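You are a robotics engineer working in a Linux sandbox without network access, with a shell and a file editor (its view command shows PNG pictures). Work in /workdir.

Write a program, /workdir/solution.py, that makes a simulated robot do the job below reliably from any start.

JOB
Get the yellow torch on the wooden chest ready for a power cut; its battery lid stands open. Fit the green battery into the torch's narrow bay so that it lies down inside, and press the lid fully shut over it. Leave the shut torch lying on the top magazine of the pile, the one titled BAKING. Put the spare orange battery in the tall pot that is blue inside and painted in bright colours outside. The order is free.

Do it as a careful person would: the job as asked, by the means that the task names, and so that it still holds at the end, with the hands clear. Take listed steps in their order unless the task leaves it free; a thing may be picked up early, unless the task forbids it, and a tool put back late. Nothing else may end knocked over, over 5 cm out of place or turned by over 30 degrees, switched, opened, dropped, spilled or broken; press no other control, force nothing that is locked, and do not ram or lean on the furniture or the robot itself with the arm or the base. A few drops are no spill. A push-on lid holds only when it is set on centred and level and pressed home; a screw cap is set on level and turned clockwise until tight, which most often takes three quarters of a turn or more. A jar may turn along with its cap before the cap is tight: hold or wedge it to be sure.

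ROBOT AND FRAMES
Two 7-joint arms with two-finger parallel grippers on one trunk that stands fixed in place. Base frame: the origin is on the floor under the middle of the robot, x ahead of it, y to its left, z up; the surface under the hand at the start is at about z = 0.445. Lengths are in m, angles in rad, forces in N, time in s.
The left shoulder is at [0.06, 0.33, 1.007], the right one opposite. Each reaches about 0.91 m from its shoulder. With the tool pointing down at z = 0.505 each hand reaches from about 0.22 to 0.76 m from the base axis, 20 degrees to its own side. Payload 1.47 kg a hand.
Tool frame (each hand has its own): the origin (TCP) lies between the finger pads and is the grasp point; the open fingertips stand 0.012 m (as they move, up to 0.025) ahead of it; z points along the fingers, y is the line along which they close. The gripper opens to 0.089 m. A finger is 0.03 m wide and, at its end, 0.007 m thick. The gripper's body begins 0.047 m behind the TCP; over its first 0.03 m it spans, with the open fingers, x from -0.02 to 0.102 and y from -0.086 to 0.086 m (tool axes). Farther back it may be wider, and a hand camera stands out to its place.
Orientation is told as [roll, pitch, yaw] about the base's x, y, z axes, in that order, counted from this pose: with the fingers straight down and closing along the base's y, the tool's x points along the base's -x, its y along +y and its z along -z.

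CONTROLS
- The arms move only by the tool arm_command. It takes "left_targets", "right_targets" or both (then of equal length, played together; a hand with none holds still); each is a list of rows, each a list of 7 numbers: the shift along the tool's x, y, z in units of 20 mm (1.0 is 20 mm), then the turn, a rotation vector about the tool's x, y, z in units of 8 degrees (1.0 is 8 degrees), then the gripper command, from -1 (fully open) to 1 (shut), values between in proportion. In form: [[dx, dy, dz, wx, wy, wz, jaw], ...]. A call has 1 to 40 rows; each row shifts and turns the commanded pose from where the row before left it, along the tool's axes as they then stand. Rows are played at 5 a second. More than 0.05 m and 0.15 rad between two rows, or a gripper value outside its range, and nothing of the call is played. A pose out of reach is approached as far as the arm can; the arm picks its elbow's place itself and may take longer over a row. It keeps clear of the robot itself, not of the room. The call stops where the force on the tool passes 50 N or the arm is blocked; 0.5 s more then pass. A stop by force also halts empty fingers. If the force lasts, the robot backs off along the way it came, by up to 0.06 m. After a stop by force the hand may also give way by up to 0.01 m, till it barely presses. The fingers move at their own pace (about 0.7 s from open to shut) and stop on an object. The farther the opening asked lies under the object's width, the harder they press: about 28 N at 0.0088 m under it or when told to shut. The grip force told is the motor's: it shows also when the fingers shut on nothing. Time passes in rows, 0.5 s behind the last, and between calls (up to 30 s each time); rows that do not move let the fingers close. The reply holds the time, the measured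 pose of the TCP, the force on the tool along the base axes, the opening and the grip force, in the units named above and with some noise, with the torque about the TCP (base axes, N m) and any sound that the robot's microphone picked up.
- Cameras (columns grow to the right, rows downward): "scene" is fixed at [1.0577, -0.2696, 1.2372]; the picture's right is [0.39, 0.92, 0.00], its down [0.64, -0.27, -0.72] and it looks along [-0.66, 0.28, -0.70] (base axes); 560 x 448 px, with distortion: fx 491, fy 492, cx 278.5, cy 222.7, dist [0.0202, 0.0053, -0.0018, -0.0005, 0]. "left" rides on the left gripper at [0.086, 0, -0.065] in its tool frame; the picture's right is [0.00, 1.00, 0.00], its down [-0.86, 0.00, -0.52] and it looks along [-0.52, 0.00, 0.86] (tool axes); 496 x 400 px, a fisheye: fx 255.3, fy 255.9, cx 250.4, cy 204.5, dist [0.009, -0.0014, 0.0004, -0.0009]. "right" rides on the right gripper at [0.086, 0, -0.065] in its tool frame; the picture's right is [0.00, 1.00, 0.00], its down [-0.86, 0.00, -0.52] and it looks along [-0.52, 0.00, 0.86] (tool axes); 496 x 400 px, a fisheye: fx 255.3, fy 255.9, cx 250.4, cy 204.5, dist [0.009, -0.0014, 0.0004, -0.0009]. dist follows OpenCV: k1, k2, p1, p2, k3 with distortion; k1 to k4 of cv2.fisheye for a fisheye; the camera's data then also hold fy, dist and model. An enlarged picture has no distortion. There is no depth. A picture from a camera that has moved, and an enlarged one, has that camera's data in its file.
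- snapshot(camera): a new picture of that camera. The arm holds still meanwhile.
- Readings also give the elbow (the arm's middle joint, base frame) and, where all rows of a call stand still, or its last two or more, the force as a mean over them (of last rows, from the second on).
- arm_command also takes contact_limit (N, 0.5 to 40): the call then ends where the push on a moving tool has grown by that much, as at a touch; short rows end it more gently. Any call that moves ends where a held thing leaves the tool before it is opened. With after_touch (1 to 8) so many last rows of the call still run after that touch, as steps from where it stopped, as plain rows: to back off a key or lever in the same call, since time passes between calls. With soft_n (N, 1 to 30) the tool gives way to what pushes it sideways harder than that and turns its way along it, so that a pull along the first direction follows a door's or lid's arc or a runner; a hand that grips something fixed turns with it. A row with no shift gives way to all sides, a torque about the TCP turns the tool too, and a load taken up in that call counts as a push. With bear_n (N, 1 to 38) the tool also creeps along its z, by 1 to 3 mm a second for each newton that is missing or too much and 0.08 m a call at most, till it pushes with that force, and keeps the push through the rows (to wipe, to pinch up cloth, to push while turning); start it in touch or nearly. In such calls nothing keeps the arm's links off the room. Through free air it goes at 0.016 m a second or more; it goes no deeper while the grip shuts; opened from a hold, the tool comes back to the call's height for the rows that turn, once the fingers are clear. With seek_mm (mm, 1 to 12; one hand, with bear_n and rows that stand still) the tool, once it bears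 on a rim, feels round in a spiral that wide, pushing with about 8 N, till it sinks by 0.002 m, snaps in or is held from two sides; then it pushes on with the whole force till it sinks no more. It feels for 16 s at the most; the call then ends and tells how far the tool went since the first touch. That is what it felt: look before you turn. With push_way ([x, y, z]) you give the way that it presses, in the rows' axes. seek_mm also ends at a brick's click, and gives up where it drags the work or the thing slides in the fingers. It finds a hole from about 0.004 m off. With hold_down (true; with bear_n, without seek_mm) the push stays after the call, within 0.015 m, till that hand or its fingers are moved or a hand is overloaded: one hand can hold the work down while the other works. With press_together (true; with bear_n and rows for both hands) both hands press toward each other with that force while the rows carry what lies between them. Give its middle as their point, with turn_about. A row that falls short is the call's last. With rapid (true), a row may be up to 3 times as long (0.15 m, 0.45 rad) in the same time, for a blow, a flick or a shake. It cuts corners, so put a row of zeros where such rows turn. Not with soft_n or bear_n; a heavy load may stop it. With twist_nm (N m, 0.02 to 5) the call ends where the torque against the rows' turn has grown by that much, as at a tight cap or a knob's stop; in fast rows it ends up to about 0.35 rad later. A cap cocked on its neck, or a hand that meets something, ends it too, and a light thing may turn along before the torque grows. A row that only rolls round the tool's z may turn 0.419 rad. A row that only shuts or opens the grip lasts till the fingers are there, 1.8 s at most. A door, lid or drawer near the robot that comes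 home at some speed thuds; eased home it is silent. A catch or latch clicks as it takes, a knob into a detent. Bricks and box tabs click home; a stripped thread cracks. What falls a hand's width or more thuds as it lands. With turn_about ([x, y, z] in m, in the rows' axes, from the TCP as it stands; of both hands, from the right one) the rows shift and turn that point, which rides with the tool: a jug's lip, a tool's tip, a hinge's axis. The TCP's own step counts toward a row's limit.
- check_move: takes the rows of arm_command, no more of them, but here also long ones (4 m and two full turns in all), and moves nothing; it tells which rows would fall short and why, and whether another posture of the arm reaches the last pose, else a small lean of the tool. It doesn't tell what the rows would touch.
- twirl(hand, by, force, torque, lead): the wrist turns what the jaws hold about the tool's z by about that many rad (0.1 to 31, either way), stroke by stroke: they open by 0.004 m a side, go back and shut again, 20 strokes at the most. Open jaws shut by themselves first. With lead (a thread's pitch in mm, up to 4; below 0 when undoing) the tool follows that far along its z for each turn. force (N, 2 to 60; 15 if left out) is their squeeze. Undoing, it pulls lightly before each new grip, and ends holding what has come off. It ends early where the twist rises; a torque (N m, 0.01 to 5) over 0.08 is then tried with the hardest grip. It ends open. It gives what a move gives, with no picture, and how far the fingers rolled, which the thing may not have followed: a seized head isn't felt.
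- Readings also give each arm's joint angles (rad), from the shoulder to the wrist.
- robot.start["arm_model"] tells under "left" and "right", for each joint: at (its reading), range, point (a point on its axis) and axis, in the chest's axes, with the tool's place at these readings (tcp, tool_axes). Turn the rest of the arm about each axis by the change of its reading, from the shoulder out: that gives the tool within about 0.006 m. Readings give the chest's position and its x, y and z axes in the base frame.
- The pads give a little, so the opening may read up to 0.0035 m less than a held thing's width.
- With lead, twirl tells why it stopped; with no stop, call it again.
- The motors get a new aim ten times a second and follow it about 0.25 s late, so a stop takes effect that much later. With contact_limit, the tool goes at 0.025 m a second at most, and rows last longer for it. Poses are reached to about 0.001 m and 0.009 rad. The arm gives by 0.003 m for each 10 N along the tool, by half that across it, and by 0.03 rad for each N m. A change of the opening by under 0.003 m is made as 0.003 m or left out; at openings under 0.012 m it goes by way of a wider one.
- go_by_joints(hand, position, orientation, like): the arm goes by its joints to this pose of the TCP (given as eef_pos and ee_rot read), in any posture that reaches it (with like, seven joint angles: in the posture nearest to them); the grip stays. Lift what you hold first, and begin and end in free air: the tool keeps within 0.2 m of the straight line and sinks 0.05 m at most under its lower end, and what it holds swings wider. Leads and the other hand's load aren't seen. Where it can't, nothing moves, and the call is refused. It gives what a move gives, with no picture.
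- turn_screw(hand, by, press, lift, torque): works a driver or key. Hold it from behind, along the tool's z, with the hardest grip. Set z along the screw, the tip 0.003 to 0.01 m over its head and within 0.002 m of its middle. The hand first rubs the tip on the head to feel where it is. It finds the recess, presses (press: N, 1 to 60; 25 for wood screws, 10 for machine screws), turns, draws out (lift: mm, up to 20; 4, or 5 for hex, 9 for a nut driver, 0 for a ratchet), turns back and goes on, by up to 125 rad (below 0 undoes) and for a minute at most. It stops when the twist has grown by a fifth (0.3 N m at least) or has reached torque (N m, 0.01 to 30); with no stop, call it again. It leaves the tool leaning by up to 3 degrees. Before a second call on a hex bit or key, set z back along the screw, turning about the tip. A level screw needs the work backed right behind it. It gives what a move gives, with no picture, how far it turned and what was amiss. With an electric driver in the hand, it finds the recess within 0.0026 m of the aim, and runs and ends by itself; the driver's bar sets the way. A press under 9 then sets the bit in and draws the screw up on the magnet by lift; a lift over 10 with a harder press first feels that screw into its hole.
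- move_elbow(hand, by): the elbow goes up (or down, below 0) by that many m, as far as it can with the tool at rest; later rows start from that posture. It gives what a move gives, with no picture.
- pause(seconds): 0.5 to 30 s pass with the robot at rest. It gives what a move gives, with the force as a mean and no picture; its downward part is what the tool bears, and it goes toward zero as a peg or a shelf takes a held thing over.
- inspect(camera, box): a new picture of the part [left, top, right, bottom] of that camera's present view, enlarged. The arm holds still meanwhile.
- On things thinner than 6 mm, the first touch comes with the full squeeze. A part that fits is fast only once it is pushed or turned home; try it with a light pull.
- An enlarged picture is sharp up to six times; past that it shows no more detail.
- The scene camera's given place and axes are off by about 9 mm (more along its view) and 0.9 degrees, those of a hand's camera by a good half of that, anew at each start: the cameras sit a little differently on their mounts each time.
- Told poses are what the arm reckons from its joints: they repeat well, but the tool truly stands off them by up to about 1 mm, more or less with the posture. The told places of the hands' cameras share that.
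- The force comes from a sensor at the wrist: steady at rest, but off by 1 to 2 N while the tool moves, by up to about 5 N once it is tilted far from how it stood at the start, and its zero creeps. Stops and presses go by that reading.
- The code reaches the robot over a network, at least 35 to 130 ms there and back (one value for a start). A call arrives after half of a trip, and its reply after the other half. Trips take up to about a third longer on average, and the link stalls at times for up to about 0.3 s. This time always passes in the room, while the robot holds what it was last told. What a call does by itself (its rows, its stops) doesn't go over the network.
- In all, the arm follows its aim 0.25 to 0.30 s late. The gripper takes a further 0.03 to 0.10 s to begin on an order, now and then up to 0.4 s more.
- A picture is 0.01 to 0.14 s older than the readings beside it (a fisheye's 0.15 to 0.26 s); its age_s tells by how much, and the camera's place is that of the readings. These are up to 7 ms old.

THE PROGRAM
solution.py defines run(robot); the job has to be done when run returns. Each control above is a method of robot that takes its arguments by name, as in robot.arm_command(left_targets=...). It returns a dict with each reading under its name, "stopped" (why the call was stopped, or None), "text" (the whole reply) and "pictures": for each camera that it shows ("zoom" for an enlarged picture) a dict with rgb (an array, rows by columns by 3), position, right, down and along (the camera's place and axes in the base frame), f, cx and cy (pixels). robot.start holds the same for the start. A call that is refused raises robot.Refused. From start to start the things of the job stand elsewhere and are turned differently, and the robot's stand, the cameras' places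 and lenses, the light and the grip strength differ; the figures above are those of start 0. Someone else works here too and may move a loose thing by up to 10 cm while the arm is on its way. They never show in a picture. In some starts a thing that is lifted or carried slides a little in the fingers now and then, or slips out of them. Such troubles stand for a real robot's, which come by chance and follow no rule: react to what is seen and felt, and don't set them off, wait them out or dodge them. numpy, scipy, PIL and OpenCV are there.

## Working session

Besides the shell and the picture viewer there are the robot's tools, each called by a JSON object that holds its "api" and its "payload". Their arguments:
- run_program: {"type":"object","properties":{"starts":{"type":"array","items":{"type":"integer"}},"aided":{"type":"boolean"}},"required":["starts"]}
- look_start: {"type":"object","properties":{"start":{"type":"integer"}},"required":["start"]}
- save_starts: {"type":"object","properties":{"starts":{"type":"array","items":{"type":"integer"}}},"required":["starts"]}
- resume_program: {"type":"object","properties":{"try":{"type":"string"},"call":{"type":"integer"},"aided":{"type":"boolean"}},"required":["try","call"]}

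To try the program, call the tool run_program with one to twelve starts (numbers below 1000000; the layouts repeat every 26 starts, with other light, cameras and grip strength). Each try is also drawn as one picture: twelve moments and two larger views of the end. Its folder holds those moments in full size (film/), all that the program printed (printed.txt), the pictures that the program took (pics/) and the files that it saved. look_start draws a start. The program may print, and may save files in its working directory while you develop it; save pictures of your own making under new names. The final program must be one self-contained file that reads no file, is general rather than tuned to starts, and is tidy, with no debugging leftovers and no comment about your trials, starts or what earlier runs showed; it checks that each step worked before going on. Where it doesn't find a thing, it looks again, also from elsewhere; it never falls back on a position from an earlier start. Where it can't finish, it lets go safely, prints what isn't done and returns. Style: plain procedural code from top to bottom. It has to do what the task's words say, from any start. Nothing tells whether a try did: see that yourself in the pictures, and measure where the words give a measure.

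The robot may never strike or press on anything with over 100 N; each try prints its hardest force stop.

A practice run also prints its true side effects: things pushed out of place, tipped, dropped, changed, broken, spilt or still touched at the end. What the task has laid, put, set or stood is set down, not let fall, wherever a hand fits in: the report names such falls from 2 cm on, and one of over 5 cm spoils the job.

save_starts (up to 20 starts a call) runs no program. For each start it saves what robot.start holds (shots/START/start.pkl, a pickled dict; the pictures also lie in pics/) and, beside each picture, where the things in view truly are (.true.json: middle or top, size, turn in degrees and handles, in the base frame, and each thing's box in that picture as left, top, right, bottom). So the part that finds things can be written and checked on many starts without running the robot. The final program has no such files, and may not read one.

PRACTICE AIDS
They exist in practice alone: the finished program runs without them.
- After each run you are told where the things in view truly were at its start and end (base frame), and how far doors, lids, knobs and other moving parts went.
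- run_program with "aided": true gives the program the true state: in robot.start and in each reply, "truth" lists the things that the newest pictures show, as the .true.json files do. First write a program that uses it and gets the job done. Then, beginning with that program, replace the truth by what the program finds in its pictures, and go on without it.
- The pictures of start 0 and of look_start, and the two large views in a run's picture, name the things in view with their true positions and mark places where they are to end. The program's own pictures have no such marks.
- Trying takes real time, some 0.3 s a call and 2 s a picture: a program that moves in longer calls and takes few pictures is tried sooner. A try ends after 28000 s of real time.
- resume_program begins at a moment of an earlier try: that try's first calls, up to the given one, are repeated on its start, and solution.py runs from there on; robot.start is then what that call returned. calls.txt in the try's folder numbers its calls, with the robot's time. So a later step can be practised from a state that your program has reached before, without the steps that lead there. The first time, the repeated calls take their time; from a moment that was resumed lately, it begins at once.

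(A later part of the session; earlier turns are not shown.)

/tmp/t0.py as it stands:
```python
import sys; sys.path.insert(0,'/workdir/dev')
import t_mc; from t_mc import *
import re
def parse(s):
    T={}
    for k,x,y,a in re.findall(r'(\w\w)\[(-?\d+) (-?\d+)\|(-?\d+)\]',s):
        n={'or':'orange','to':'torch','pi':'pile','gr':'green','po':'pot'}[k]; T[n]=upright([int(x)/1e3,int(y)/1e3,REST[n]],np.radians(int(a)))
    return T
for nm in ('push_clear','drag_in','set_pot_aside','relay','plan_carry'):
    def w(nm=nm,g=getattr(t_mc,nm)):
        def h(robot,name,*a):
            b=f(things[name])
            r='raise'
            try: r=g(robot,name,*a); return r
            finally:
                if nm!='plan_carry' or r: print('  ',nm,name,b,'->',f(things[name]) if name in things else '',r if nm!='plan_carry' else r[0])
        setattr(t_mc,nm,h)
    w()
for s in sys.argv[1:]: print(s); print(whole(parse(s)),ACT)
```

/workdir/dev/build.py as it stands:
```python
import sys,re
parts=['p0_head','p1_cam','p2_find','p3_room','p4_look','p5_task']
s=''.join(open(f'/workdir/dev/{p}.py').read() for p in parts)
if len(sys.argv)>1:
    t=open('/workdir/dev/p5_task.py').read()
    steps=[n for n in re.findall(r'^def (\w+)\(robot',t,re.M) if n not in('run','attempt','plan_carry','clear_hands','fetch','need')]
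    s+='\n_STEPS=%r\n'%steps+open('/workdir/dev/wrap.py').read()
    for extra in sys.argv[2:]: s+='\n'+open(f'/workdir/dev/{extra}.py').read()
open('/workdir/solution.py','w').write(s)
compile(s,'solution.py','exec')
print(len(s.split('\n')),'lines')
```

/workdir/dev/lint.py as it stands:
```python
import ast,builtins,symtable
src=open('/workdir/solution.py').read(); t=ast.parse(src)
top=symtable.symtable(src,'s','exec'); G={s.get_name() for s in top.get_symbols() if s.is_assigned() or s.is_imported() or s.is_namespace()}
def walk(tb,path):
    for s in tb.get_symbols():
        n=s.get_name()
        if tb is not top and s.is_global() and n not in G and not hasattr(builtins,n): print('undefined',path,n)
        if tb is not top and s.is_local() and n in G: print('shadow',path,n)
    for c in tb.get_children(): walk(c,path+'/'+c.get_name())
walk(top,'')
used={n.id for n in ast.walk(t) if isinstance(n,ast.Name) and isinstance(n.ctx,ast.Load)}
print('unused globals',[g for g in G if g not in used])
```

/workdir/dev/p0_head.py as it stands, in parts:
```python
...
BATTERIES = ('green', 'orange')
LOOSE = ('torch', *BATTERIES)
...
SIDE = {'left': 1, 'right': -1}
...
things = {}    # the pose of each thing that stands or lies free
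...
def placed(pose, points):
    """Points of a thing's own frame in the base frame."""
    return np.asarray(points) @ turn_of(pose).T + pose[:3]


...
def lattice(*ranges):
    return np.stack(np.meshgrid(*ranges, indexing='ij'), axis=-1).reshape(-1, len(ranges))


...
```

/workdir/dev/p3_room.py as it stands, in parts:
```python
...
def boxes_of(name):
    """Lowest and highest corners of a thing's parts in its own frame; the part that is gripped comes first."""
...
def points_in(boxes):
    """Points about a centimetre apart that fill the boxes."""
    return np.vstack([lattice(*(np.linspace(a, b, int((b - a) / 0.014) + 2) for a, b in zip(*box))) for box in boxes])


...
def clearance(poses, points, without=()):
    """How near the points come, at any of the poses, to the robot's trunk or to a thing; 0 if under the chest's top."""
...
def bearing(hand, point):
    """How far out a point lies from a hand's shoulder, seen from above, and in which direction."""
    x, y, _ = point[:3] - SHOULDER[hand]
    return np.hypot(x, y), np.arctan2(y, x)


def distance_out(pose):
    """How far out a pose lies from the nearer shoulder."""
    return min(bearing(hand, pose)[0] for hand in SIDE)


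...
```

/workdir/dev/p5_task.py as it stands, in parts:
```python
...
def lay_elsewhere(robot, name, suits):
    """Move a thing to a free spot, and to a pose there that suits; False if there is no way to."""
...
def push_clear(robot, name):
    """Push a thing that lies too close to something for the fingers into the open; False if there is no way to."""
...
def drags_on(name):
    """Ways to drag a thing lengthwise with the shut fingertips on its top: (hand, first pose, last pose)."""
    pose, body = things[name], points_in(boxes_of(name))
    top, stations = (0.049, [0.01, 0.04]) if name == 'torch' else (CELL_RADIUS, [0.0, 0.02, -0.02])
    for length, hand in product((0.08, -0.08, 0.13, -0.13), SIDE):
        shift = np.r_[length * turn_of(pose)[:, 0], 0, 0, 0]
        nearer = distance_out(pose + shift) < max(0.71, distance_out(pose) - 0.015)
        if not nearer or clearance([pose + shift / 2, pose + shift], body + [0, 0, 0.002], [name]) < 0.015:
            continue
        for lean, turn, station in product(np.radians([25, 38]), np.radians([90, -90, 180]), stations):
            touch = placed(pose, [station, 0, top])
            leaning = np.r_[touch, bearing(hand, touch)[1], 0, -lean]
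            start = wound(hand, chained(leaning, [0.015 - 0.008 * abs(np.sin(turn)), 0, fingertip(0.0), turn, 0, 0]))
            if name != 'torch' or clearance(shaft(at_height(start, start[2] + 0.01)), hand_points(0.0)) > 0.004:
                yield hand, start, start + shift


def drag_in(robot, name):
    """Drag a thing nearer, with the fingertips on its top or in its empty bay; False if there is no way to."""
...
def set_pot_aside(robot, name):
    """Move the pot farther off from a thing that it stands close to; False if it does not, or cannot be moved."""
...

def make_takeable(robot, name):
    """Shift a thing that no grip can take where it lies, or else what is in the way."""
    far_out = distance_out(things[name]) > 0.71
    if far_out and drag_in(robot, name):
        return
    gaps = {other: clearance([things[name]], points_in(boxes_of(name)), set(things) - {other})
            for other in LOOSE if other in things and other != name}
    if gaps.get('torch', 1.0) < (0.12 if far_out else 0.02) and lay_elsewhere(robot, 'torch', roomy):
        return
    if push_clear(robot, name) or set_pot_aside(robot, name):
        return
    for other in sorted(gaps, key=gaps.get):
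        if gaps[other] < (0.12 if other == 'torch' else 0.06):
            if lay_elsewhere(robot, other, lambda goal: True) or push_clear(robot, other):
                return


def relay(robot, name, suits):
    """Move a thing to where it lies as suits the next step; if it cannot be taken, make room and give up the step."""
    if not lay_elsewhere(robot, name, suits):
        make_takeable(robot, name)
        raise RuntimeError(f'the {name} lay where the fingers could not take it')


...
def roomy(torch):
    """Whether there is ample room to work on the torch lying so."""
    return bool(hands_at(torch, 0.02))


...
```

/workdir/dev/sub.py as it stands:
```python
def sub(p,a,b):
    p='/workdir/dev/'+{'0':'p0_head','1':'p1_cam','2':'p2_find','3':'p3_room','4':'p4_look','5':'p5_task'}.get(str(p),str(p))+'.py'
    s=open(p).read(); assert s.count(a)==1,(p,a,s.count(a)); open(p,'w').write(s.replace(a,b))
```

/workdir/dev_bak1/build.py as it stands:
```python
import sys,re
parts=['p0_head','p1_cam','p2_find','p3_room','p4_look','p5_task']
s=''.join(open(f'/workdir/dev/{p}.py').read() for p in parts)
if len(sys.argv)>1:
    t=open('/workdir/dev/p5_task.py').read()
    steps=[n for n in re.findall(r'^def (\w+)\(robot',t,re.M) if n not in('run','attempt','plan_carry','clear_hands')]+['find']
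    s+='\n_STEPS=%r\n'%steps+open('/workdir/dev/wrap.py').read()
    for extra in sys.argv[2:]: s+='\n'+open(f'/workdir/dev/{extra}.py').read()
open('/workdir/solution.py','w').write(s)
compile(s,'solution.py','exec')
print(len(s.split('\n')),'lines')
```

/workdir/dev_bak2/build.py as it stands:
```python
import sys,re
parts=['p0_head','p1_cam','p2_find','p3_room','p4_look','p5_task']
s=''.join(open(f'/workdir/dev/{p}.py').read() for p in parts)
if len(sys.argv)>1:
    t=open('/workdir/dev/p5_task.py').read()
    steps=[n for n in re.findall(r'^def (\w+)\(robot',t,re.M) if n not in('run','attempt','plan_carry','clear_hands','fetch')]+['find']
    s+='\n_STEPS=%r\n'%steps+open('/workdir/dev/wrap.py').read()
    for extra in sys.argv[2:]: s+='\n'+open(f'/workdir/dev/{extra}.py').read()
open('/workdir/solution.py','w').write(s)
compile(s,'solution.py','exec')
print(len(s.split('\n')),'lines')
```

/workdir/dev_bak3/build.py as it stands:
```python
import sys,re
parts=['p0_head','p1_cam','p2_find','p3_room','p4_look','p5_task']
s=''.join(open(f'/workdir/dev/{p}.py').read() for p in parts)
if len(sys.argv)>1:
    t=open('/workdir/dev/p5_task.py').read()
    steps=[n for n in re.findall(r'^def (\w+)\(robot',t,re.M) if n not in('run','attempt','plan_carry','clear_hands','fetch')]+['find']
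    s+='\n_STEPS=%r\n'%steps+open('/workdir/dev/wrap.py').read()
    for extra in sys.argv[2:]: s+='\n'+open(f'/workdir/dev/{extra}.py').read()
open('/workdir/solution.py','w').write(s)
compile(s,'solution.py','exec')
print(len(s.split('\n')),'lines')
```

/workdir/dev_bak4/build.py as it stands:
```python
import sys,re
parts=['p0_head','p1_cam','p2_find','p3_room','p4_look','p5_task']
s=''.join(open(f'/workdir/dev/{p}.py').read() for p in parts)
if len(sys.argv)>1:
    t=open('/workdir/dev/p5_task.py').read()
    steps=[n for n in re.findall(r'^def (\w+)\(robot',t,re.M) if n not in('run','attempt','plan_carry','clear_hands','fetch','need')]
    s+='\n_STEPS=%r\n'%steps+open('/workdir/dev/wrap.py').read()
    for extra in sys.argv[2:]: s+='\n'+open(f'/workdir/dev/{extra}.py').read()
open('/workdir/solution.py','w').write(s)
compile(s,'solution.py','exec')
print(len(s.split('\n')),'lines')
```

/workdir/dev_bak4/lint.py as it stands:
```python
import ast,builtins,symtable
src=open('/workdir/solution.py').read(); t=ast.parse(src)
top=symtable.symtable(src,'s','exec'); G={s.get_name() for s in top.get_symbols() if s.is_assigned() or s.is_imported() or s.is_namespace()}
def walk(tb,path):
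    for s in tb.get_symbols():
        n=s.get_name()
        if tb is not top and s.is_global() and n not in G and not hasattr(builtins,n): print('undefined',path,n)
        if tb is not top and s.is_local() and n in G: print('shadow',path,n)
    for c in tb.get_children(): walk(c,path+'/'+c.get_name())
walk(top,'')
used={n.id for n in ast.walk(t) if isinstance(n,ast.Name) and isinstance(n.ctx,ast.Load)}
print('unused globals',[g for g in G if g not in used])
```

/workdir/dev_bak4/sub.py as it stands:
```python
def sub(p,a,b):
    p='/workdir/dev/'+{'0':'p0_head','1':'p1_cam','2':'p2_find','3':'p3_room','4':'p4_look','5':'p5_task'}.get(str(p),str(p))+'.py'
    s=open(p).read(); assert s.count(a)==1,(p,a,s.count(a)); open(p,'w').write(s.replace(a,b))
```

```bash
cd /workdir && cat > /tmp/p.py <<'E'
import sys; sys.path.insert(0,'dev')
from sub import sub
s=open('dev/p5_task.py').read()
a=s.index('def make_takeable'); b=s.index('def relay(')
s=s[:a]+'''def gap_to(name, other):
    return clearance([things[name]], points_in(boxes_of(name)), set(things) - {other})


def lay_off(robot, other, name):
    """Lay another loose thing farther off from a thing that it hinders; False if there is no way to."""
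    least = np.linalg.norm(things[other][:2] - things[name][:2]) + 0.04
    return lay_elsewhere(robot, other, lambda goal: np.linalg.norm(goal[:2] - things[name][:2]) > least
                         and (other != 'torch' or roomy(goal)))


def make_takeable(robot, name):
    """Shift a thing that no grip can take where it lies, or else what is in the way."""
    far_out = distance_out(things[name]) > 0.71
    if far_out and drag_in(robot, name):
        return
    others = sorted((other for other in LOOSE if other in things and other != name), key=partial(gap_to, name))
    if 'torch' in others and gap_to(name, 'torch') < (0.12 if far_out else 0.02) and lay_off(robot, 'torch', name):
        return
    if push_clear(robot, name) or set_pot_aside(robot, name):
        return
    for other in others:
        if gap_to(name, other) < (0.06 if other in BATTERIES else 0.18):
            if lay_off(robot, other, name) or push_clear(robot, other):
                return


'''+s[b:]
open('dev/p5_task.py','w').write(s)
sub(5,"product((0.08, -0.08, 0.13, -0.13), SIDE)","product((0.08, -0.08, 0.13, -0.13, 0.05, -0.05), SIDE)")
sub(5,"""        for lean, turn, station in product(np.radians([25, 38]), np.radians([90, -90, 180]), stations):
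            touch = placed(pose, [station, 0, top])
            leaning = np.r_[touch, bearing(hand, touch)[1], 0, -lean]
""","""        for swerve, lean, turn, station in lattice([0, 0.4, -0.4], np.radians([25, 38]), np.radians([90, -90, 180]),
                                                   stations):
            touch = placed(pose, [station, 0, top])
            leaning = np.r_[touch, bearing(hand, touch)[1] + swerve, 0, -lean]
""")
E
python /tmp/p.py; OMP_NUM_THREADS=1 python /tmp/t0.py 'or[535 -227|-39] to[637 -44|24] pi[535 166|181] gr[760 -107|-37] po[414 -181|0]' 'or[755 56|255] to[500 25|81] pi[530 294|181] gr[573 -84|198] po[537 -218|0]' 'or[596 -106|154] to[552 57|-36] pi[519 294|181] gr[771 -98|-65] po[458 -235|0]' 'or[766 -120|-16] to[569 -89|16] pi[535 166|181] gr[535 -227|-39] po[414 -181|0]' 'or[691 -224|99] to[467 -120|84] pi[407 194|181] gr[770 -97|108] po[369 -252|0]' 'or[588 -213|253] to[741 50|253] pi[387 244|181] gr[668 -162|-77] po[479 -32|0]' 'or[678 -61|35] to[418 -212|50] pi[485 260|181] gr[342 -160|65] po[345 -318|0]' 'or[778 -34|-67] to[471 49|-24] pi[519 294|181] gr[596 -106|154] po[458 -235|0]' | grep -v "^   \(push_clear\|set_pot\|relay\|plan\).*\(False\|raise\|right\|left\)"
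```

```text
or[535 -227|-39] to[637 -44|24] pi[535 166|181] gr[760 -107|-37] po[414 -181|0]
   relay torch [637 -44|24] -> [560 -80|-0] None
   drag_in green [760 -107|-37] -> [760 -107|-37] False
   drag_in green [760 -107|-37] -> [696 -59|-37] True
ok ['relay torch', 'relay torch', 'drag green']
or[755 56|255] to[500 25|81] pi[530 294|181] gr[573 -84|198] po[537 -218|0]
   drag_in orange [755 56|255] -> [755 56|255] False
FAIL orange: the orange lay where the fingers could not take it []
or[596 -106|154] to[552 57|-36] pi[519 294|181] gr[771 -98|-65] po[458 -235|0]
   drag_in green [771 -98|-65] -> [716 20|-65] True
   drag_in green [716 20|-65] -> [716 20|-65] False
   relay green [716 20|-65] -> [600 20|-60] None
ok ['drag green', 'relay torch', 'relay green']
or[766 -120|-16] to[569 -89|16] pi[535 166|181] gr[535 -227|-39] po[414 -181|0]
   drag_in orange [766 -120|-16] -> [766 -120|-16] False
   relay green [535 -227|-39] -> [540 -240|-180] None
ok ['relay torch', 'relay green']
or[691 -224|99] to[467 -120|84] pi[407 194|181] gr[770 -97|108] po[369 -252|0]
   relay torch [467 -120|84] -> [500 -60|120] None
   drag_in green [770 -97|108] -> [770 -97|108] False
   drag_in green [770 -97|108] -> [770 -97|108] False
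FAIL green: the green lay where the fingers could not take it ['relay torch']
or[588 -213|253] to[741 50|253] pi[387 244|181] gr[668 -162|-77] po[479 -32|0]
   drag_in torch [741 50|253] -> [741 50|253] False
FAIL green: the torch lay where the fingers could not take it []
or[678 -61|35] to[418 -212|50] pi[485 260|181] gr[342 -160|65] po[345 -318|0]
   push_clear torch [418 -212|50] -> [481 -238|50] True
   relay torch [481 -238|50] -> [520 -40|120] None
ok ['relay green', 'push torch', 'relay torch']
or[778 -34|-67] to[471 49|-24] pi[519 294|181] gr[596 -106|154] po[458 -235|0]
   drag_in orange [778 -34|-67] -> [778 -34|-67] False
FAIL orange: the orange lay where the fingers could not take it []
```

```bash
cd /workdir && python dev/build.py dev && awk 'length>120' dev/p*.py
```

```text
1658 lines
```

{"api": "run_program", "payload": {"starts": [24,50], "aided": true}}

```text
start 24: the program ran to its end; ended at 492 s after 317 calls; force stops 0; side effects: none; picture: runs/044_start24/film.png
truly, at the start (base frame, m): rechargeable battery middle [0.661, -0.067, 0.461], turned 5.0 degrees; battery bay of the torch top [0.437, -0.067, 0.45], turned -164.0 degrees; battery lid of the torch middle [0.451, -0.113, 0.532], turned to 100.0 degrees (shut 0.0, open 100.0); torch middle [0.432, -0.047, 0.473], turned -164.0 degrees; magazine middle [0.533, 0.244, 0.479], turned 91.0 degrees; rechargeable battery middle [0.574, -0.196, 0.461], turned 24.0 degrees; painted pot middle [0.569, -0.083, 0.52], turned 2.0 degrees; magazine middle [0.533, 0.239, 0.471], turned 98.0 degrees; magazine middle [0.533, 0.237, 0.464], turned 90.0 degrees; magazine middle [0.533, 0.244, 0.456], turned 96.0 degrees; magazine middle [0.533, 0.24, 0.449], turned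 94.0 degrees; torch switch middle [0.421, -0.01, 0.51], turned to -0.0 degrees (shut 0.0, open 50.0)
truly, at the end (base frame, m): rechargeable battery middle [0.527, 0.269, 0.503], turned 3.0 degrees; battery bay of the torch top [0.53, 0.269, 0.487], turned 3.0 degrees; battery lid of the torch middle [0.53, 0.268, 0.528], turned to -0.0 degrees (shut 0.0, open 100.0); torch middle [0.531, 0.249, 0.51], turned 3.0 degrees; magazine middle [0.533, 0.244, 0.479], turned 91.0 degrees; painted pot middle [0.566, -0.079, 0.52], turned 5.0 degrees; tv remote channel up key middle [0.466, 0.5, 0.466], slid to -0.0 (shut 0.0, open 0.002); tv remote power key middle [0.43, 0.5, 0.466], slid to -0.0 (shut 0.0, open 0.002); tv remote mute key middle [0.5, 0.5, 0.466], slid to -0.0 (shut 0.0, open 0.002); disc player remote play key middle [0.45, 0.59, 0.466], slid to -0.0 (shut 0.0, open 0.002); disc player remote stop key middle [0.486, 0.59, 0.466], slid to -0.0 (shut 0.0, open 0.002); disc player remote eject key middle [0.52, 0.59, 0.466], slid to -0.0 (shut 0.0, open 0.002); tv remote middle [0.518, 0.5, 0.455], turned 90.0 degrees; disc player remote middle [0.538, 0.59, 0.455], turned 90.0 degrees; torch switch middle [0.533, 0.21, 0.548], turned to -0.0 degrees (shut 0.0, open 50.0); magazine middle [0.533, 0.239, 0.471], turned 98.0 degrees
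truly, parts that move: battery lid of the torch turns from 0 (shut) to 100 (open) degrees: 100 at the start, -0 to 100 on the way, -0 at the end; torch switch turns from 0 (shut) to 50 (open) degrees: -0 at the start, -0 to -0 on the way, -0 at the end; chest lid turns from 0 (shut) to 98 (open) degrees: -0 at the start, -0 to -0 on the way, -0 at the end; tv remote mute key slides from 0 (shut) to 2 (open) mm: -0 at the start, -0 to -0 on the way, -0 at the end; tv remote channel up key slides from 0 (shut) to 2 (open) mm: -0 at the start, -0 to -0 on the way, -0 at the end; tv remote power key slides from 0 (shut) to 2 (open) mm: -0 at the start, -0 to -0 on the way, -0 at the end; disc player remote play key slides from 0 (shut) to 2 (open) mm: -0 at the start, -0 to -0 on the way, -0 at the end; disc player remote stop key slides from 0 (shut) to 2 (open) mm: -0 at the start, -0 to -0 on the way, -0 at the end
pot_orange: the orange slipped out of the fingers
pot_orange: the orange slipped out of the fingers
fit_green: the green lay where the fingers could not take it
The job is done.

start 50: the program ran to its end; ended at 418 s after 278 calls; force stops 0; side effects: none; picture: runs/044_start50/film.png
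truly, at the start (base frame, m): rechargeable battery middle [0.661, -0.067, 0.461], turned 5.0 degrees; battery bay of the torch top [0.437, -0.067, 0.45], turned -164.0 degrees; battery lid of the torch middle [0.451, -0.113, 0.532], turned to 100.0 degrees (shut 0.0, open 100.0); torch middle [0.432, -0.047, 0.473], turned -164.0 degrees; magazine middle [0.533, 0.244, 0.479], turned 91.0 degrees; rechargeable battery middle [0.574, -0.196, 0.461], turned 24.0 degrees; painted pot middle [0.569, -0.083, 0.52], turned 2.0 degrees; magazine middle [0.533, 0.239, 0.471], turned 98.0 degrees; torch switch middle [0.421, -0.01, 0.51], turned to -0.0 degrees (shut 0.0, open 50.0); magazine middle [0.533, 0.237, 0.464], turned 90.0 degrees; magazine middle [0.533, 0.244, 0.456], turned 96.0 degrees; magazine middle [0.533, 0.24, 0.449], turned 94.0 degrees
truly, at the end (base frame, m): rechargeable battery middle [0.531, 0.264, 0.503], turned 3.0 degrees; battery bay of the torch top [0.534, 0.264, 0.487], turned 3.0 degrees; battery lid of the torch middle [0.534, 0.263, 0.528], turned to -0.0 degrees (shut 0.0, open 100.0); torch middle [0.535, 0.244, 0.51], turned 3.0 degrees; magazine middle [0.533, 0.244, 0.479], turned 91.0 degrees; rechargeable battery middle [0.569, -0.081, 0.465], turned -156.0 degrees; painted pot middle [0.569, -0.081, 0.52], turned -1.0 degrees; tv remote channel up key middle [0.466, 0.5, 0.466], slid to -0.0 (shut 0.0, open 0.002); tv remote power key middle [0.43, 0.5, 0.466], slid to -0.0 (shut 0.0, open 0.002); tv remote mute key middle [0.5, 0.5, 0.466], slid to -0.0 (shut 0.0, open 0.002); disc player remote play key middle [0.45, 0.59, 0.466], slid to -0.0 (shut 0.0, open 0.002); disc player remote stop key middle [0.486, 0.59, 0.466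], slid to -0.0 (shut 0.0, open 0.002); disc player remote eject key middle [0.52, 0.59, 0.466], slid to -0.0 (shut 0.0, open 0.002); tv remote middle [0.518, 0.5, 0.455], turned 90.0 degrees; disc player remote middle [0.538, 0.59, 0.455], turned 90.0 degrees; torch switch middle [0.537, 0.205, 0.548], turned to -0.0 degrees (shut 0.0, open 50.0)
truly, parts that move: battery lid of the torch turns from 0 (shut) to 100 (open) degrees: 100 at the start, -0 to 100 on the way, -0 at the end; torch switch turns from 0 (shut) to 50 (open) degrees: -0 at the start, -0 to -0 on the way, -0 at the end; chest lid turns from 0 (shut) to 98 (open) degrees: -0 at the start, -0 to -0 on the way, -0 at the end; tv remote mute key slides from 0 (shut) to 2 (open) mm: -0 at the start, -0 to -0 on the way, -0 at the end; tv remote channel up key slides from 0 (shut) to 2 (open) mm: -0 at the start, -0 to -0 on the way, -0 at the end; tv remote power key slides from 0 (shut) to 2 (open) mm: -0 at the start, -0 to -0 on the way, -0 at the end; disc player remote play key slides from 0 (shut) to 2 (open) mm: -0 at the start, -0 to -0 on the way, -0 at the end; disc player remote stop key slides from 0 (shut) to 2 (open) mm: -0 at the start, -0 to -0 on the way, -0 at the end
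pot_orange: the orange is not where it was
fit_green: the green lay where the fingers could not take it
The job is done.
```

```bash
cd /workdir && python dev/build.py; for s in 24 50; do sed -n '/== make_takeable/,/== take_stock/p;/== return_pot/,/== park_hands/p' runs/044_start$s/log.txt | cut -c1-210 | grep -v "search \(green\|torch\|orange\)"; echo ------; done | head -110
```

```text
1577 lines
 208.1 == make_takeable green
 208.1 == push_clear green
 208.1 == set_pot_aside green
 208.1 == move_pot
 208.1 == carry_pot right
 208.1 == approach right pot
 222.5    #155 r n15 [568.1 -135.7 659.8 | -0.1 7.4 0.1] F [0.1, -0.4, 0.0] w 0.0888 q(-27,62,48,106,-60,40,-126) 
 223.7    #157 truth r[0.661, -0.067, 0.461]/5.0/0 lid 100.0 t[0.42, -0.003, 0.473]/-180.0/0 r[0.572, -0.083, 0.465]/-166.0/108 p[0.569, -0.083, 0.52]/2.0/0
 223.7   search pot 1 0.95 [569.3 -81.3 595.0 | 0.0 0.0 0.0] err(1.7 -0.4 75.0 | -92.0) tilt 0 0.0s
 225.3    #158 r n1 [568.6 -132.6 647.0 | -0.1 7.4 0.2] F [-0.2, -0.1, 0.1] w 0.0359 q(-25,64,47,105,-61,39,-125) 
 226.5    #160 truth r[0.661, -0.067, 0.461]/5.0/0 lid 100.0 t[0.42, -0.003, 0.473]/-180.0/0 r[0.572, -0.083, 0.465]/-166.0/108 p[0.569, -0.083, 0.52]/2.0/0
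 226.5   search pot 1 0.96 [569.6 -81.2 595.0 | 0.0 0.0 0.0] err(1.8 -0.6 75.0 | -92.0) tilt 0 0.0s
 227.7    #161 r n1 [569.6 -132.9 632.5 | -0.3 7.4 0.2] F [-0.3, -0.2, 0.1] w 0.0359 q(-24,65,45,103,-62,38,-125) 
 230.7    #162 r n12 [568.8 -133.2 587.1 | -0.1 7.4 0.2] F [-0.2, 0.0, -0.3] w 0.0359 q(-21,71,41,99,-65,35,-125) 
 232.0    #163 r n1 [568.7 -133.3 587.1 | -0.2 7.1 0.3] F [-0.6, 0.0, -0.1] w 0.01 q(-21,71,41,99,-65,35,-124) 
 239.2    #164 r n33 [481.9 -220.7 595.6 | -0.3 7.3 0.3] F [-0.1, 0.1, -4.4] w 0.01 q(-34,59,36,122,-75,25,-119) 
 241.2    #165 r n6 [481.8 -220.7 587.1 | -0.3 7.3 0.3] F [-0.2, -0.2, -2.9] w 0.01 q(-34,60,35,121,-76,24,-119) stopped in row 6 (right hand): the force on the tool changed by as much as was asked; the 
 241.2 == let_go right
 242.3    #166 r n1 [481.8 -220.5 587.9 | -0.3 7.4 0.2] F [0.1, -0.2, -0.3] w 0.0355 q(-34,60,35,121,-76,24,-119) 
 243.9    #167 r n5 [481.4 -220.4 627.1 | -0.3 7.4 0.2] F [-0.6, 0.1, -0.2] w 0.0355 q(-37,55,40,125,-70,26,-122) 
 244.9    #168 r n1 [481.9 -220.7 660.0 | -0.3 7.4 0.2] F [0.4, -0.1, 0.0] w 0.0355 q(-41,50,45,129,-65,28,-125) 
 246.1    #170 truth r[0.661, -0.067, 0.461]/5.0/0 lid 100.0 t[0.42, -0.003, 0.473]/-180.0/0 r[0.485, -0.17, 0.465]/-166.0/108 p[0.482, -0.17, 0.52]/2.0/0
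 246.1   search pot 1 0.95 [483.2 -168.7 595.0 | 0.0 0.0 0.0] err(1.3 -1.3 75.0 | -92.0) tilt 0 0.0s
 246.1 !! relay the green lay where the fingers could not take it
 246.1 !! set_in_bay the green lay where the fingers could not take it
 246.1 !! fit_green the green lay where the fingers could not take it
 246.1 == take_stock
 453.8 == return_pot
 453.8 == move_pot
 455.1    #296 l n1 [530.5 254.5 719.7 | 92.5 0.1 0.0] F [-0.1, 0.1, -0.2] w 0.0888 q(-32,36,39,124,-42,34,-49) 
 456.7    #297 joints l [459.6 530.1 719.7 | 177.8 0.3 -0.1] q(-52,27,23,132,-23,25,-12) None
 456.7 == carry_pot right
 456.7 == approach right pot
 463.8    #300 r n26 [482.8 -219.6 659.8 | 0.2 7.6 0.3] F [0.3, -0.4, -0.2] w 0.0888 q(-40,50,44,128,-63,28,-127) 
 464.9    #302 truth r[0.527, 0.269, 0.503]/3.0/0 lid -0.0 t[0.531, 0.249, 0.51]/3.0/0 r[0.485, -0.17, 0.465]/-166.0/108 p[0.482, -0.17, 0.52]/2.0/0
 464.9   search pot 1 0.95 [482.6 -168.3 595.0 | 0.0 0.0 0.0] err(1.7 -0.7 75.0 | -92.0) tilt 0 0.0s
 466.6    #303 r n1 [481.9 -218.9 646.8 | 0.1 7.6 0.3] F [0.3, -0.5, 0.1] w 0.0355 q(-38,51,42,127,-66,26,-125) 
 467.8    #305 truth r[0.527, 0.269, 0.503]/3.0/0 lid -0.0 t[0.531, 0.249, 0.51]/3.0/0 r[0.485, -0.17, 0.465]/-166.0/108 p[0.482, -0.17, 0.52]/2.0/0
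 467.8   search pot 1 0.94 [481.6 -168.1 595.0 | 0.0 0.0 0.0] err(1.9 0.4 75.0 | -92.0) tilt 0 0.0s
 468.9    #306 r n1 [481.0 -218.9 631.5 | 0.1 7.6 0.3] F [0.5, -0.7, 0.1] w 0.0355 q(-36,53,39,126,-68,25,-123) 
 472.0    #307 r n12 [480.4 -218.3 587.1 | 0.1 7.6 0.3] F [0.8, -1.1, 0.0] w 0.0355 q(-32,60,34,121,-74,22,-119) 
 473.2    #308 r n1 [480.4 -218.8 586.5 | 0.1 7.2 0.3] F [0.4, -1.1, -0.1] w 0.01 q(-32,60,34,121,-75,23,-119) 
 480.5    #309 r n33 [567.3 -130.4 592.7 | 0.1 7.5 0.3] F [0.4, -1.0, -4.9] w 0.01 q(-20,69,40,100,-62,34,-125) 
 482.3    #310 r n6 [567.2 -130.8 586.4 | 0.0 7.6 0.4] F [0.3, -0.5, -3.2] w 0.01 q(-20,70,40,99,-63,34,-126) stopped in row 6 (right hand): the force on the tool changed by as much as was asked; the 
 482.3 == let_go right
 483.4    #311 r n1 [567.6 -130.4 586.6 | 0.0 7.6 0.4] F [0.3, -0.6, -0.1] w 0.0355 q(-20,70,40,99,-63,34,-126) 
 485.0    #312 r n5 [567.1 -130.4 626.4 | 0.0 7.6 0.4] F [0.5, -0.6, -0.5] w 0.0355 q(-22,65,43,103,-60,36,-126) 
 485.9    #313 r n1 [566.7 -130.6 660.1 | 0.1 7.5 0.3] F [0.4, -1.2, -0.3] w 0.0355 q(-25,61,46,106,-57,38,-127) 
 487.1    #315 truth r[0.527, 0.269, 0.503]/3.0/0 lid -0.0 t[0.531, 0.249, 0.51]/3.0/0 r[0.569, -0.079, 0.465]/-163.0/108 p[0.566, -0.079, 0.52]/5.0/0
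 487.1   search pot 1 0.95 [567.0 -77.9 595.0 | 0.0 0.0 0.0] err(1.0 -1.1 75.0 | -95.0) tilt 0 0.0s
 487.1 == park_hands
------
 147.8 == make_takeable green
 147.8 == push_clear green
 147.8 == set_pot_aside green
 147.8 == move_pot
 147.8 == carry_pot right
 147.8 == approach right pot
 162.4    #117 r n15 [569.4 -136.6 659.5 | -0.4 7.8 0.1] F [0.8, -0.2, 0.1] w 0.0884 q(-27,62,48,106,-60,39,-126) 
 163.6    #119 truth r[0.661, -0.067, 0.461]/5.0/0 lid 100.0 t[0.421, -0.023, 0.473]/-180.0/0 r[0.568, -0.082, 0.465]/-150.0/180 p[0.569, -0.083, 0.52]/2.0/0
 163.6   search pot 1 0.96 [570.1 -82.9 595.0 | 0.0 0.0 0.0] err(0.0 -1.1 75.0 | -92.0) tilt 0 0.0s
 165.1    #120 r n1 [568.7 -135.0 646.5 | -0.4 7.7 0.3] F [0.9, 0.1, -0.3] w 0.0353 q(-26,64,47,105,-61,39,-126) 
 166.2    #122 truth r[0.661, -0.067, 0.461]/5.0/0 lid 100.0 t[0.421, -0.023, 0.473]/-180.0/0 r[0.568, -0.082, 0.465]/-150.0/180 p[0.569, -0.083, 0.52]/2.0/0
 166.2   search pot 1 0.93 [569.9 -82.7 595.0 | 0.0 0.0 0.0] err(0.2 -0.9 75.0 | -92.0) tilt 0 0.0s
 167.2    #123 r n1 [570.7 -133.8 631.9 | 0.1 7.4 -0.1] F [0.7, 0.0, 0.1] w 0.0353 q(-24,65,45,103,-62,38,-125) 
 170.2    #124 r n12 [570.8 -133.4 586.6 | 0.1 7.4 -0.1] F [0.7, -0.3, 0.1] w 0.0353 q(-21,71,41,99,-65,35,-125) 
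 171.3    #125 r n1 [570.9 -133.5 586.6 | 0.1 7.1 -0.1] F [1.0, 0.0, 0.1] w 0.0101 q(-21,71,41,99,-65,35,-125) 
 178.5    #126 r n33 [487.1 -222.1 594.2 | 0.0 7.3 0.0] F [0.4, -0.1, -4.5] w 0.0101 q(-34,60,36,121,-75,24,-120) 
 180.5    #127 r n6 [486.8 -221.7 586.3 | 0.1 7.3 0.0] F [0.0, 0.0, -3.1] w 0.0101 q(-33,61,35,120,-75,24,-119) stopped in row 6 (right hand): the force on the tool changed by as much as was asked; the 
 180.5 == let_go right
 181.6    #128 r n1 [486.7 -221.7 586.3 | 0.0 7.7 -0.3] F [0.5, -0.7, -0.1] w 0.036 q(-33,61,35,120,-76,23,-119) 
 183.2    #129 r n5 [486.5 -221.5 625.7 | 0.1 7.6 -0.4] F [1.1, -0.1, -0.1] w 0.036 q(-37,55,40,125,-71,25,-122) 
 183.9    #130 r n1 [486.0 -221.8 659.6 | 0.1 7.7 -0.4] F [0.7, -0.1, 0.1] w 0.036 q(-41,50,45,128,-66,28,-125) 
 185.1    #132 truth r[0.661, -0.067, 0.461]/5.0/0 lid 100.0 t[0.421, -0.023, 0.473]/-180.0/0 r[0.487, -0.169, 0.465]/-155.0/180 p[0.487, -0.17, 0.52]/-1.0/0
 185.1   search pot 1 0.95 [488.6 -169.9 595.0 | 0.0 0.0 0.0] err(0.1 -1.6 75.0 | -89.0) tilt 0 0.0s
 185.1 !! relay the green lay where the fingers could not take it
 185.1 !! set_in_bay the green lay where the fingers could not take it
 185.1 !! fit_green the green lay where the fingers could not take it
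 185.1 == take_stock
 382.0 == return_pot
 382.0 == move_pot
 383.0    #257 l n1 [533.2 251.8 719.8 | 92.6 0.0 -0.4] F [0.2, 0.3, 0.1] w 0.0887 q(-30,36,38,123,-42,34,-49) 
 384.5    #258 joints l [458.7 530.4 720.3 | 177.7 0.2 0.2] q(-50,26,21,133,-21,24,-14) None
 384.5 == carry_pot right
 384.5 == approach right pot
 391.7    #261 r n26 [489.2 -220.5 661.7 | -0.1 7.9 -0.1] F [0.5, -0.5, -0.2] w 0.0884 q(-40,50,44,128,-63,28,-127) 
 392.8    #263 truth 
 392.8   search pot 1 0.95 [488.8 -170.2 595.0 | 0.0 0.0 0.0]  0.0s
 394.4    #264 r n1 [487.8 -221.9 646.8 | 0.0 7.4 -0.1] F [0.1, -0.8, -0.3] w 0.0356 q(-38,51,42,127,-66,26,-125) 
 395.5    #266 truth 
 395.5   search pot 1 0.93 [488.2 -169.9 595.0 | 0.0 0.0 0.0]  0.0s
 396.5    #267 r n1 [487.5 -221.4 632.0 | 0.0 7.4 -0.1] F [0.3, -0.4, -0.5] w 0.0356 q(-36,53,39,125,-68,25,-124) 
 399.4    #268 r n12 [487.5 -222.1 587.5 | 0.0 7.4 -0.1] F [0.0, -0.8, -0.2] w 0.0356 q(-32,60,34,120,-74,23,-120) 
 400.6    #269 r n1 [487.5 -221.9 587.6 | 0.0 7.3 -0.1] F [-0.1, -0.1, -0.2] w 0.0101 q(-32,60,34,120,-74,23,-120) 
 407.6    #270 r n32 [568.2 -133.7 593.6 | -0.0 7.6 0.1] F [0.5, -0.9, -4.4] w 0.0101 q(-21,69,40,100,-63,34,-125) 
 409.5    #271 r n6 [569.1 -133.7 587.2 | -0.0 7.6 0.1] F [0.4, -0.7, -2.3] w 0.0101 q(-20,70,40,100,-63,33,-125) stopped in row 6 (right hand): the force on the tool changed by as much as was asked; the 
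 409.5 == let_go right
 410.4    #272 r n1 [568.7 -133.6 587.3 | -0.0 7.6 0.1] F [0.4, -0.6, -0.1] w 0.036 q(-20,70,40,100,-63,33,-125) 
 412.0    #273 r n5 [568.4 -133.1 627.2 | -0.0 7.6 0.1] F [0.5, -0.3, 0.2] w 0.036 q(-23,65,43,103,-60,36,-126) 
 412.9    #274 r n1 [568.1 -133.1 660.2 | -0.1 7.6 0.0] F [0.5, -0.5, -0.4] w 0.036 q(-25,61,46,106,-57,38,-127) 
 414.0    #276 truth r[0.531, 0.264, 0.503]/3.0/0 lid -0.0 t[0.535, 0.244, 0.51]/3.0/0 r[0.569, -0.081, 0.465]/-156.0/180 p[0.569, -0.081, 0.52]/-1.0/0
 414.0   search pot 1 0.94 [570.1 -81.5 595.0 | 0.0 0.0 0.0] err(-0.5 -1.1 75.0 | -89.0) tilt 0 0.0s
 414.0 == park_hands
------
```

View /workdir/runs/044_start24/film.png

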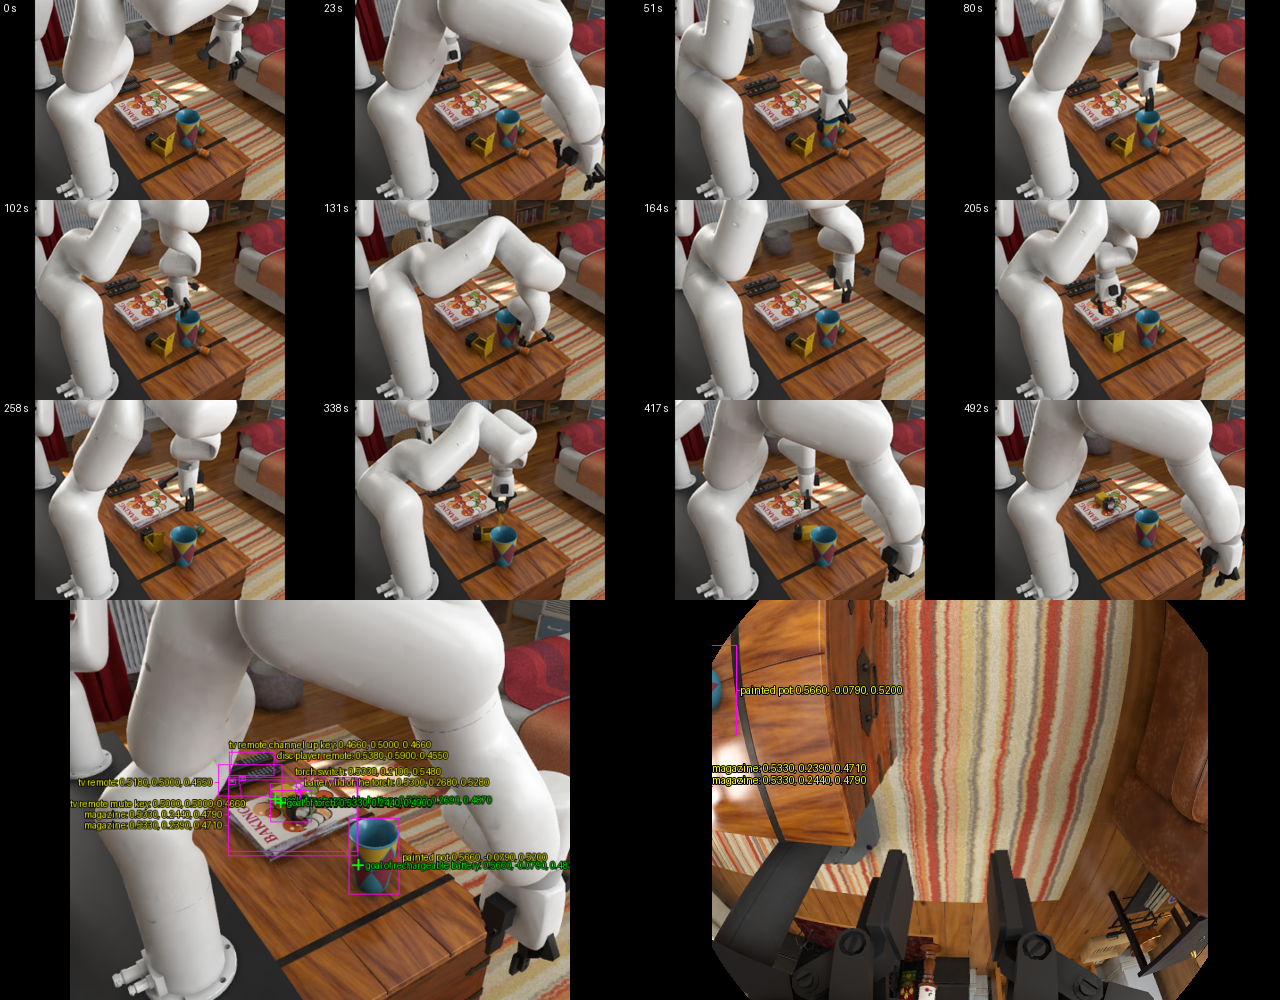

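```bash
cd /workdir && python dev/build.py && python dev/lint.py | grep -v shadow; sed -n '/^def in_room/,/^def lay_down/p' solution.py; grep -n -i "start [0-9]\|trial\|debug\|open(" solution.py
```

```text
1577 lines
unused globals ['run']
def in_room(pose):
    return (np.abs(pose[:2] - MIDDLE) < ROOM).all()


def free_spots(name, near):
    """Points of the chest's middle where a thing can lie apart from all others: the roomy and near ones first."""
    spots = lattice(np.arange(0.38, 0.67, 0.02), np.arange(-0.26, 0.17, 0.02), [REST[name]])
    spots = spots[np.argsort(np.linalg.norm(spots[:, :2] - near, axis=1))]
    rooms = np.array([clearance([upright(spot)], np.array([[0, 0, 0.02], [0, 0, 0.12]]), [name]) for spot in spots])
    ample, least = (0.11, 0.08) if name == 'torch' else (0.075, 0.055)
    return [*spots[rooms > ample], *spots[(rooms > least) & (rooms <= ample)]]


def lay_elsewhere(robot, name, suits):
    """Move a thing to a free spot, and to a pose there that suits; False if there is no way to."""
    grips = grips_on(name, np.arange(0, 4, 2 if name == 'torch' else 1) * np.pi / 2, 22 if name == 'torch' else 35)
    body = points_in(boxes_of(name))
    choices = ([goal for goal in turned(spot) if clearance([goal], body, [name]) > 0.02 and suits(goal)]
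               for spot in free_spots(name, MIDDLE if name == 'torch' else things[name][:2]))
    for goals in islice(filter(None, choices), 0, 40, 8):
        plan = plan_carry(robot, name, ['right', 'left'], grips, partial(holding, goals))
        if plan:
            hand, in_hand, grip, end = plan
            pick_up(robot, hand, name, in_hand, grip)
            put_down(robot, hand, end)
            return True
    return False


def pushes_on(name):
    """Ways to push a thing into the open with the shut fingers, the most upright first: the hand's poses."""
    pose, body = things[name], points_in(boxes_of(name))
    lanes, room = [], clearance([pose], body, [name])
    for heading, aside in lattice(np.arange(16) * np.pi / 8, [0.0, 0.012, -0.012]):
        lane = chained(upright([*pose[:2], TABLE + 0.014], heading), [0, aside, 0, 0, 0, 0])
        track = [pose + np.r_[step * turn_of(lane)[:, 0], 0, 0, 0] for step in np.linspace(0.01, 0.07, 4)]
        gain = clearance(track[-1:], body, [name]) - room
        if gain > 0.005 and clearance(track, 0.5 * body, [name]) > 0.002 and in_room(track[-1]):
            skin = within(lane, placed(pose, body))
            lanes.append((abs(aside) - gain, lane, skin[np.abs(skin[:, 1]) < 0.018, 0].min() - 0.023))
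    tilts = sorted(lattice(*[np.radians(range(-45, 46, 15))] * 2), key=np.linalg.norm)
    for tilt, (_, lane, behind), turn in product(tilts, sorted(lanes, key=lambda option: option[0]), (0.0, np.pi)):
        tips = [chained(lane, [behind + step, 0, 0, turn, *tilt]) for step in np.linspace(0, 0.08, 4)]
        yield [chained(tip, [0, 0, fingertip(0.0), 0, 0, 0]) for tip in tips]


def push_clear(robot, name):
    """Push a thing that lies too close to something for the fingers into the open; False if there is no way to."""
    if over_pile(things[name][:3]):
        return False
    points = hand_points(0.0)
    for poses, hand in product(pushes_on(name), ('right', 'left')):
        if not all(workable(hand, pose, points, [name] * bool(k), 0.004) for k, pose in enumerate(poses)):
            continue
        start = wound(hand, poses[0])
        end = np.r_[poses[-1][:3], start[3:]]
        if can_work(robot, hand, start, [end]):
            rise(robot, hand)
            jaws[hand] = 0.0
            travel(robot, hand, at_height(start, HIGH))
            if not feel_down(robot, hand, start[2], 5.0, 0.01):
                play(robot, hand, [end], 0.004, contact_limit=5.0)
            rise(robot, hand)
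            return True
    return False


def drags_on(name):
    """Ways to drag a thing lengthwise with the shut fingertips on its top: (hand, first pose, last pose)."""
    pose, body = things[name], points_in(boxes_of(name))
    top, stations = (0.049, [0.01, 0.04]) if name == 'torch' else (CELL_RADIUS, [0.0, 0.02, -0.02])
    for length, hand in product((0.08, -0.08, 0.13, -0.13, 0.05, -0.05), SIDE):
        shift = np.r_[length * turn_of(pose)[:, 0], 0, 0, 0]
        nearer = distance_out(pose + shift) < max(0.71, distance_out(pose) - 0.015)
        if not nearer or clearance([pose + shift / 2, pose + shift], body + [0, 0, 0.002], [name]) < 0.015:
            continue
        for swerve, lean, turn, station in lattice([0, 0.4, -0.4], np.radians([25, 38]), np.radians([90, -90, 180]),
                                                   stations):
            touch = placed(pose, [station, 0, top])
            leaning = np.r_[touch, bearing(hand, touch)[1] + swerve, 0, -lean]
            start = wound(hand, chained(leaning, [0.015 - 0.008 * abs(np.sin(turn)), 0, fingertip(0.0), turn, 0, 0]))
            if name != 'torch' or clearance(shaft(at_height(start, start[2] + 0.01)), hand_points(0.0)) > 0.004:
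                yield hand, start, start + shift


def drag_in(robot, name):
    """Drag a thing nearer, with the fingertips on its top or in its empty bay; False if there is no way to."""
    for hand, start, end in drags_on(name):
        if not all(workable(hand, pose, hand_points(0.0), [name], 0.005) for pose in (start, end)):
            continue
        if can_work(robot, hand, start, [end]):
            touch = approach(robot, hand, name, relative(things[name], start), 0.03)
            set_jaws(robot, hand, 0.0)
            feel_down(robot, hand, touch[2] - 0.016, 3.0, 0.003)
            pressed = at_height(aim[hand], aim[hand][2] - 0.002)
            play(robot, hand, [pressed, pressed + end - start], 0.004, contact_limit=25.0)
            rise(robot, hand)
            return True
    return False


def pot_can_go(goal):
    """Whether the straight way from the pot's place to a goal is free for it."""
    skin = np.vstack([ring(POT_RADIUS - POT_TAPER * depth) - [0, 0, depth] for depth in np.linspace(0, 0.14, 7)])
    return clearance(np.linspace(things['pot'], goal, 8)[1:], skin, ['pot']) > 0.005


def pot_moves(goals):
    """Ways to carry the pot by its rim, unturned and straight, to one of the goals: (hand, grip, goal)."""
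    points = hand_points(POT_WALL + 0.026)
    for goal in filter(pot_can_go, goals):
        track = np.linspace(things['pot'], goal, 8)
        for hand, heading, side in product(('right', 'left'), np.arange(8) * np.pi / 4, (1, -1)):
            wall = [0, side * (POT_WALL / 2 - POT_RADIUS), -0.008, 0, side * np.arctan(POT_TAPER), 0]
            grip = chained(upright([0, 0, 0], heading), wall)
            if all(workable(hand, chained(pot, grip), points, ['pot'], 0.012) for pot in track):
                yield hand, grip, goal


def carry_pot(robot, hand, grip, goal):
    """Pinch the pot's rim and carry it, just clear of the chest, to a goal."""
    start = approach(robot, hand, 'pot', grip, POT_WALL + 0.026)
    if not pot_can_go(goal):
        raise RuntimeError('the way of the pot is no longer free')
    if feel_down(robot, hand, start[2], 3.0) and aim[hand][2] > start[2] + 0.003:
        raise RuntimeError('the fingers met the rim of the pot')
    set_jaws(robot, hand, 0.0)
    if abs(now[hand + '_opening'] - POT_WALL) > 0.005:
        raise RuntimeError('the fingers did not close on the wall of the pot')
    homes.setdefault('pot', things['pot'])
    lifted = at_height(aim[hand], aim[hand][2] + 0.007)
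    arrived = play(robot, hand, [lifted, lifted + goal - things['pot']], 0.004, contact_limit=12.0)
    feel_down(robot, hand, start[2] - 0.004, 5.0, 0.002)
    things['pot'] = upright([*chained(aim[hand], inverse(grip))[:2], POT_TOP])
    let_go(robot, hand, POT_WALL + 0.026)
    confirm(look(robot, hand), 'pot', 0.02)
    if not arrived:
        raise RuntimeError('the pot was stopped on its way')


def move_pot(robot, goals):
    """Move the pot to the first of the goals that it can be brought to; False if there is none."""
    for hand, grip, goal in islice(pot_moves(goals), 20):
        start = wound(hand, chained(things['pot'], grip))
        if can_work(robot, hand, start, [start + goal - things['pot']]):
            carry_pot(robot, hand, grip, goal)
            return True
    return False


def set_pot_aside(robot, name):
    """Move the pot farther off from a thing that it stands close to; False if it does not, or cannot be moved."""
    if 'pot' not in things or np.linalg.norm(things['pot'][:2] - things[name][:2]) > 0.24:
        return False
    pot, place = things['pot'], things[name][:2]
    goals = [pot + np.r_[step, 0, 0, 0] for length in (0.12, 0.08, 0.04) for step in ring(length, 16)]
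    gains = [np.linalg.norm(goal[:2] - place) - np.linalg.norm(pot[:2] - place) for goal in goals]
    return move_pot(robot, [goals[k] for k in np.argsort(gains)[::-1] if gains[k] > 0.02 and in_room(goals[k])])


def return_pot(robot):
    """Put the pot back where it stood, if it was set aside."""
    if 'pot' in homes:
        goals = [homes['pot'] + np.r_[step, 0, 0, 0] for step in [(0, 0, 0), *ring(0.025, 8)]]
        if not move_pot(robot, goals) or apart(things['pot'], homes['pot']) > 0.035:
            raise RuntimeError('the pot is not back in its place')
        del homes['pot']


def gap_to(name, other):
    return clearance([things[name]], points_in(boxes_of(name)), set(things) - {other})


def lay_off(robot, other, name):
    """Lay another loose thing farther off from a thing that it hinders; False if there is no way to."""
    least = np.linalg.norm(things[other][:2] - things[name][:2]) + 0.04
    return lay_elsewhere(robot, other, lambda goal: np.linalg.norm(goal[:2] - things[name][:2]) > least
                         and (other != 'torch' or roomy(goal)))


def make_takeable(robot, name):
    """Shift a thing that no grip can take where it lies, or else what is in the way."""
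    far_out = distance_out(things[name]) > 0.71
    if far_out and drag_in(robot, name):
        return
    others = sorted((other for other in LOOSE if other in things and other != name), key=partial(gap_to, name))
    if 'torch' in others and gap_to(name, 'torch') < (0.12 if far_out else 0.02) and lay_off(robot, 'torch', name):
        return
    if push_clear(robot, name) or set_pot_aside(robot, name):
        return
    for other in others:
        if gap_to(name, other) < (0.06 if other in BATTERIES else 0.18):
            if lay_off(robot, other, name) or push_clear(robot, other):
                return


def relay(robot, name, suits):
    """Move a thing to where it lies as suits the next step; if it cannot be taken, make room and give up the step."""
    if not lay_elsewhere(robot, name, suits):
        make_takeable(robot, name)
        raise RuntimeError(f'the {name} lay where the fingers could not take it')


def lay_down(robot, name, standing):
273:        def misfit(trial):
274:            moved = [remounted(cam, trial) for cam in cams]
275:            errors = [trial / np.repeat([0.006, 0.012], 3)]
495:            def gaps(trial):
496:                return ((pixels(chained(guess, trial * doubt), points) - targets) * normals).sum(axis=1) / per_metre
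1545:    for trial in range(tries):
1547:            if trial or loads:
```

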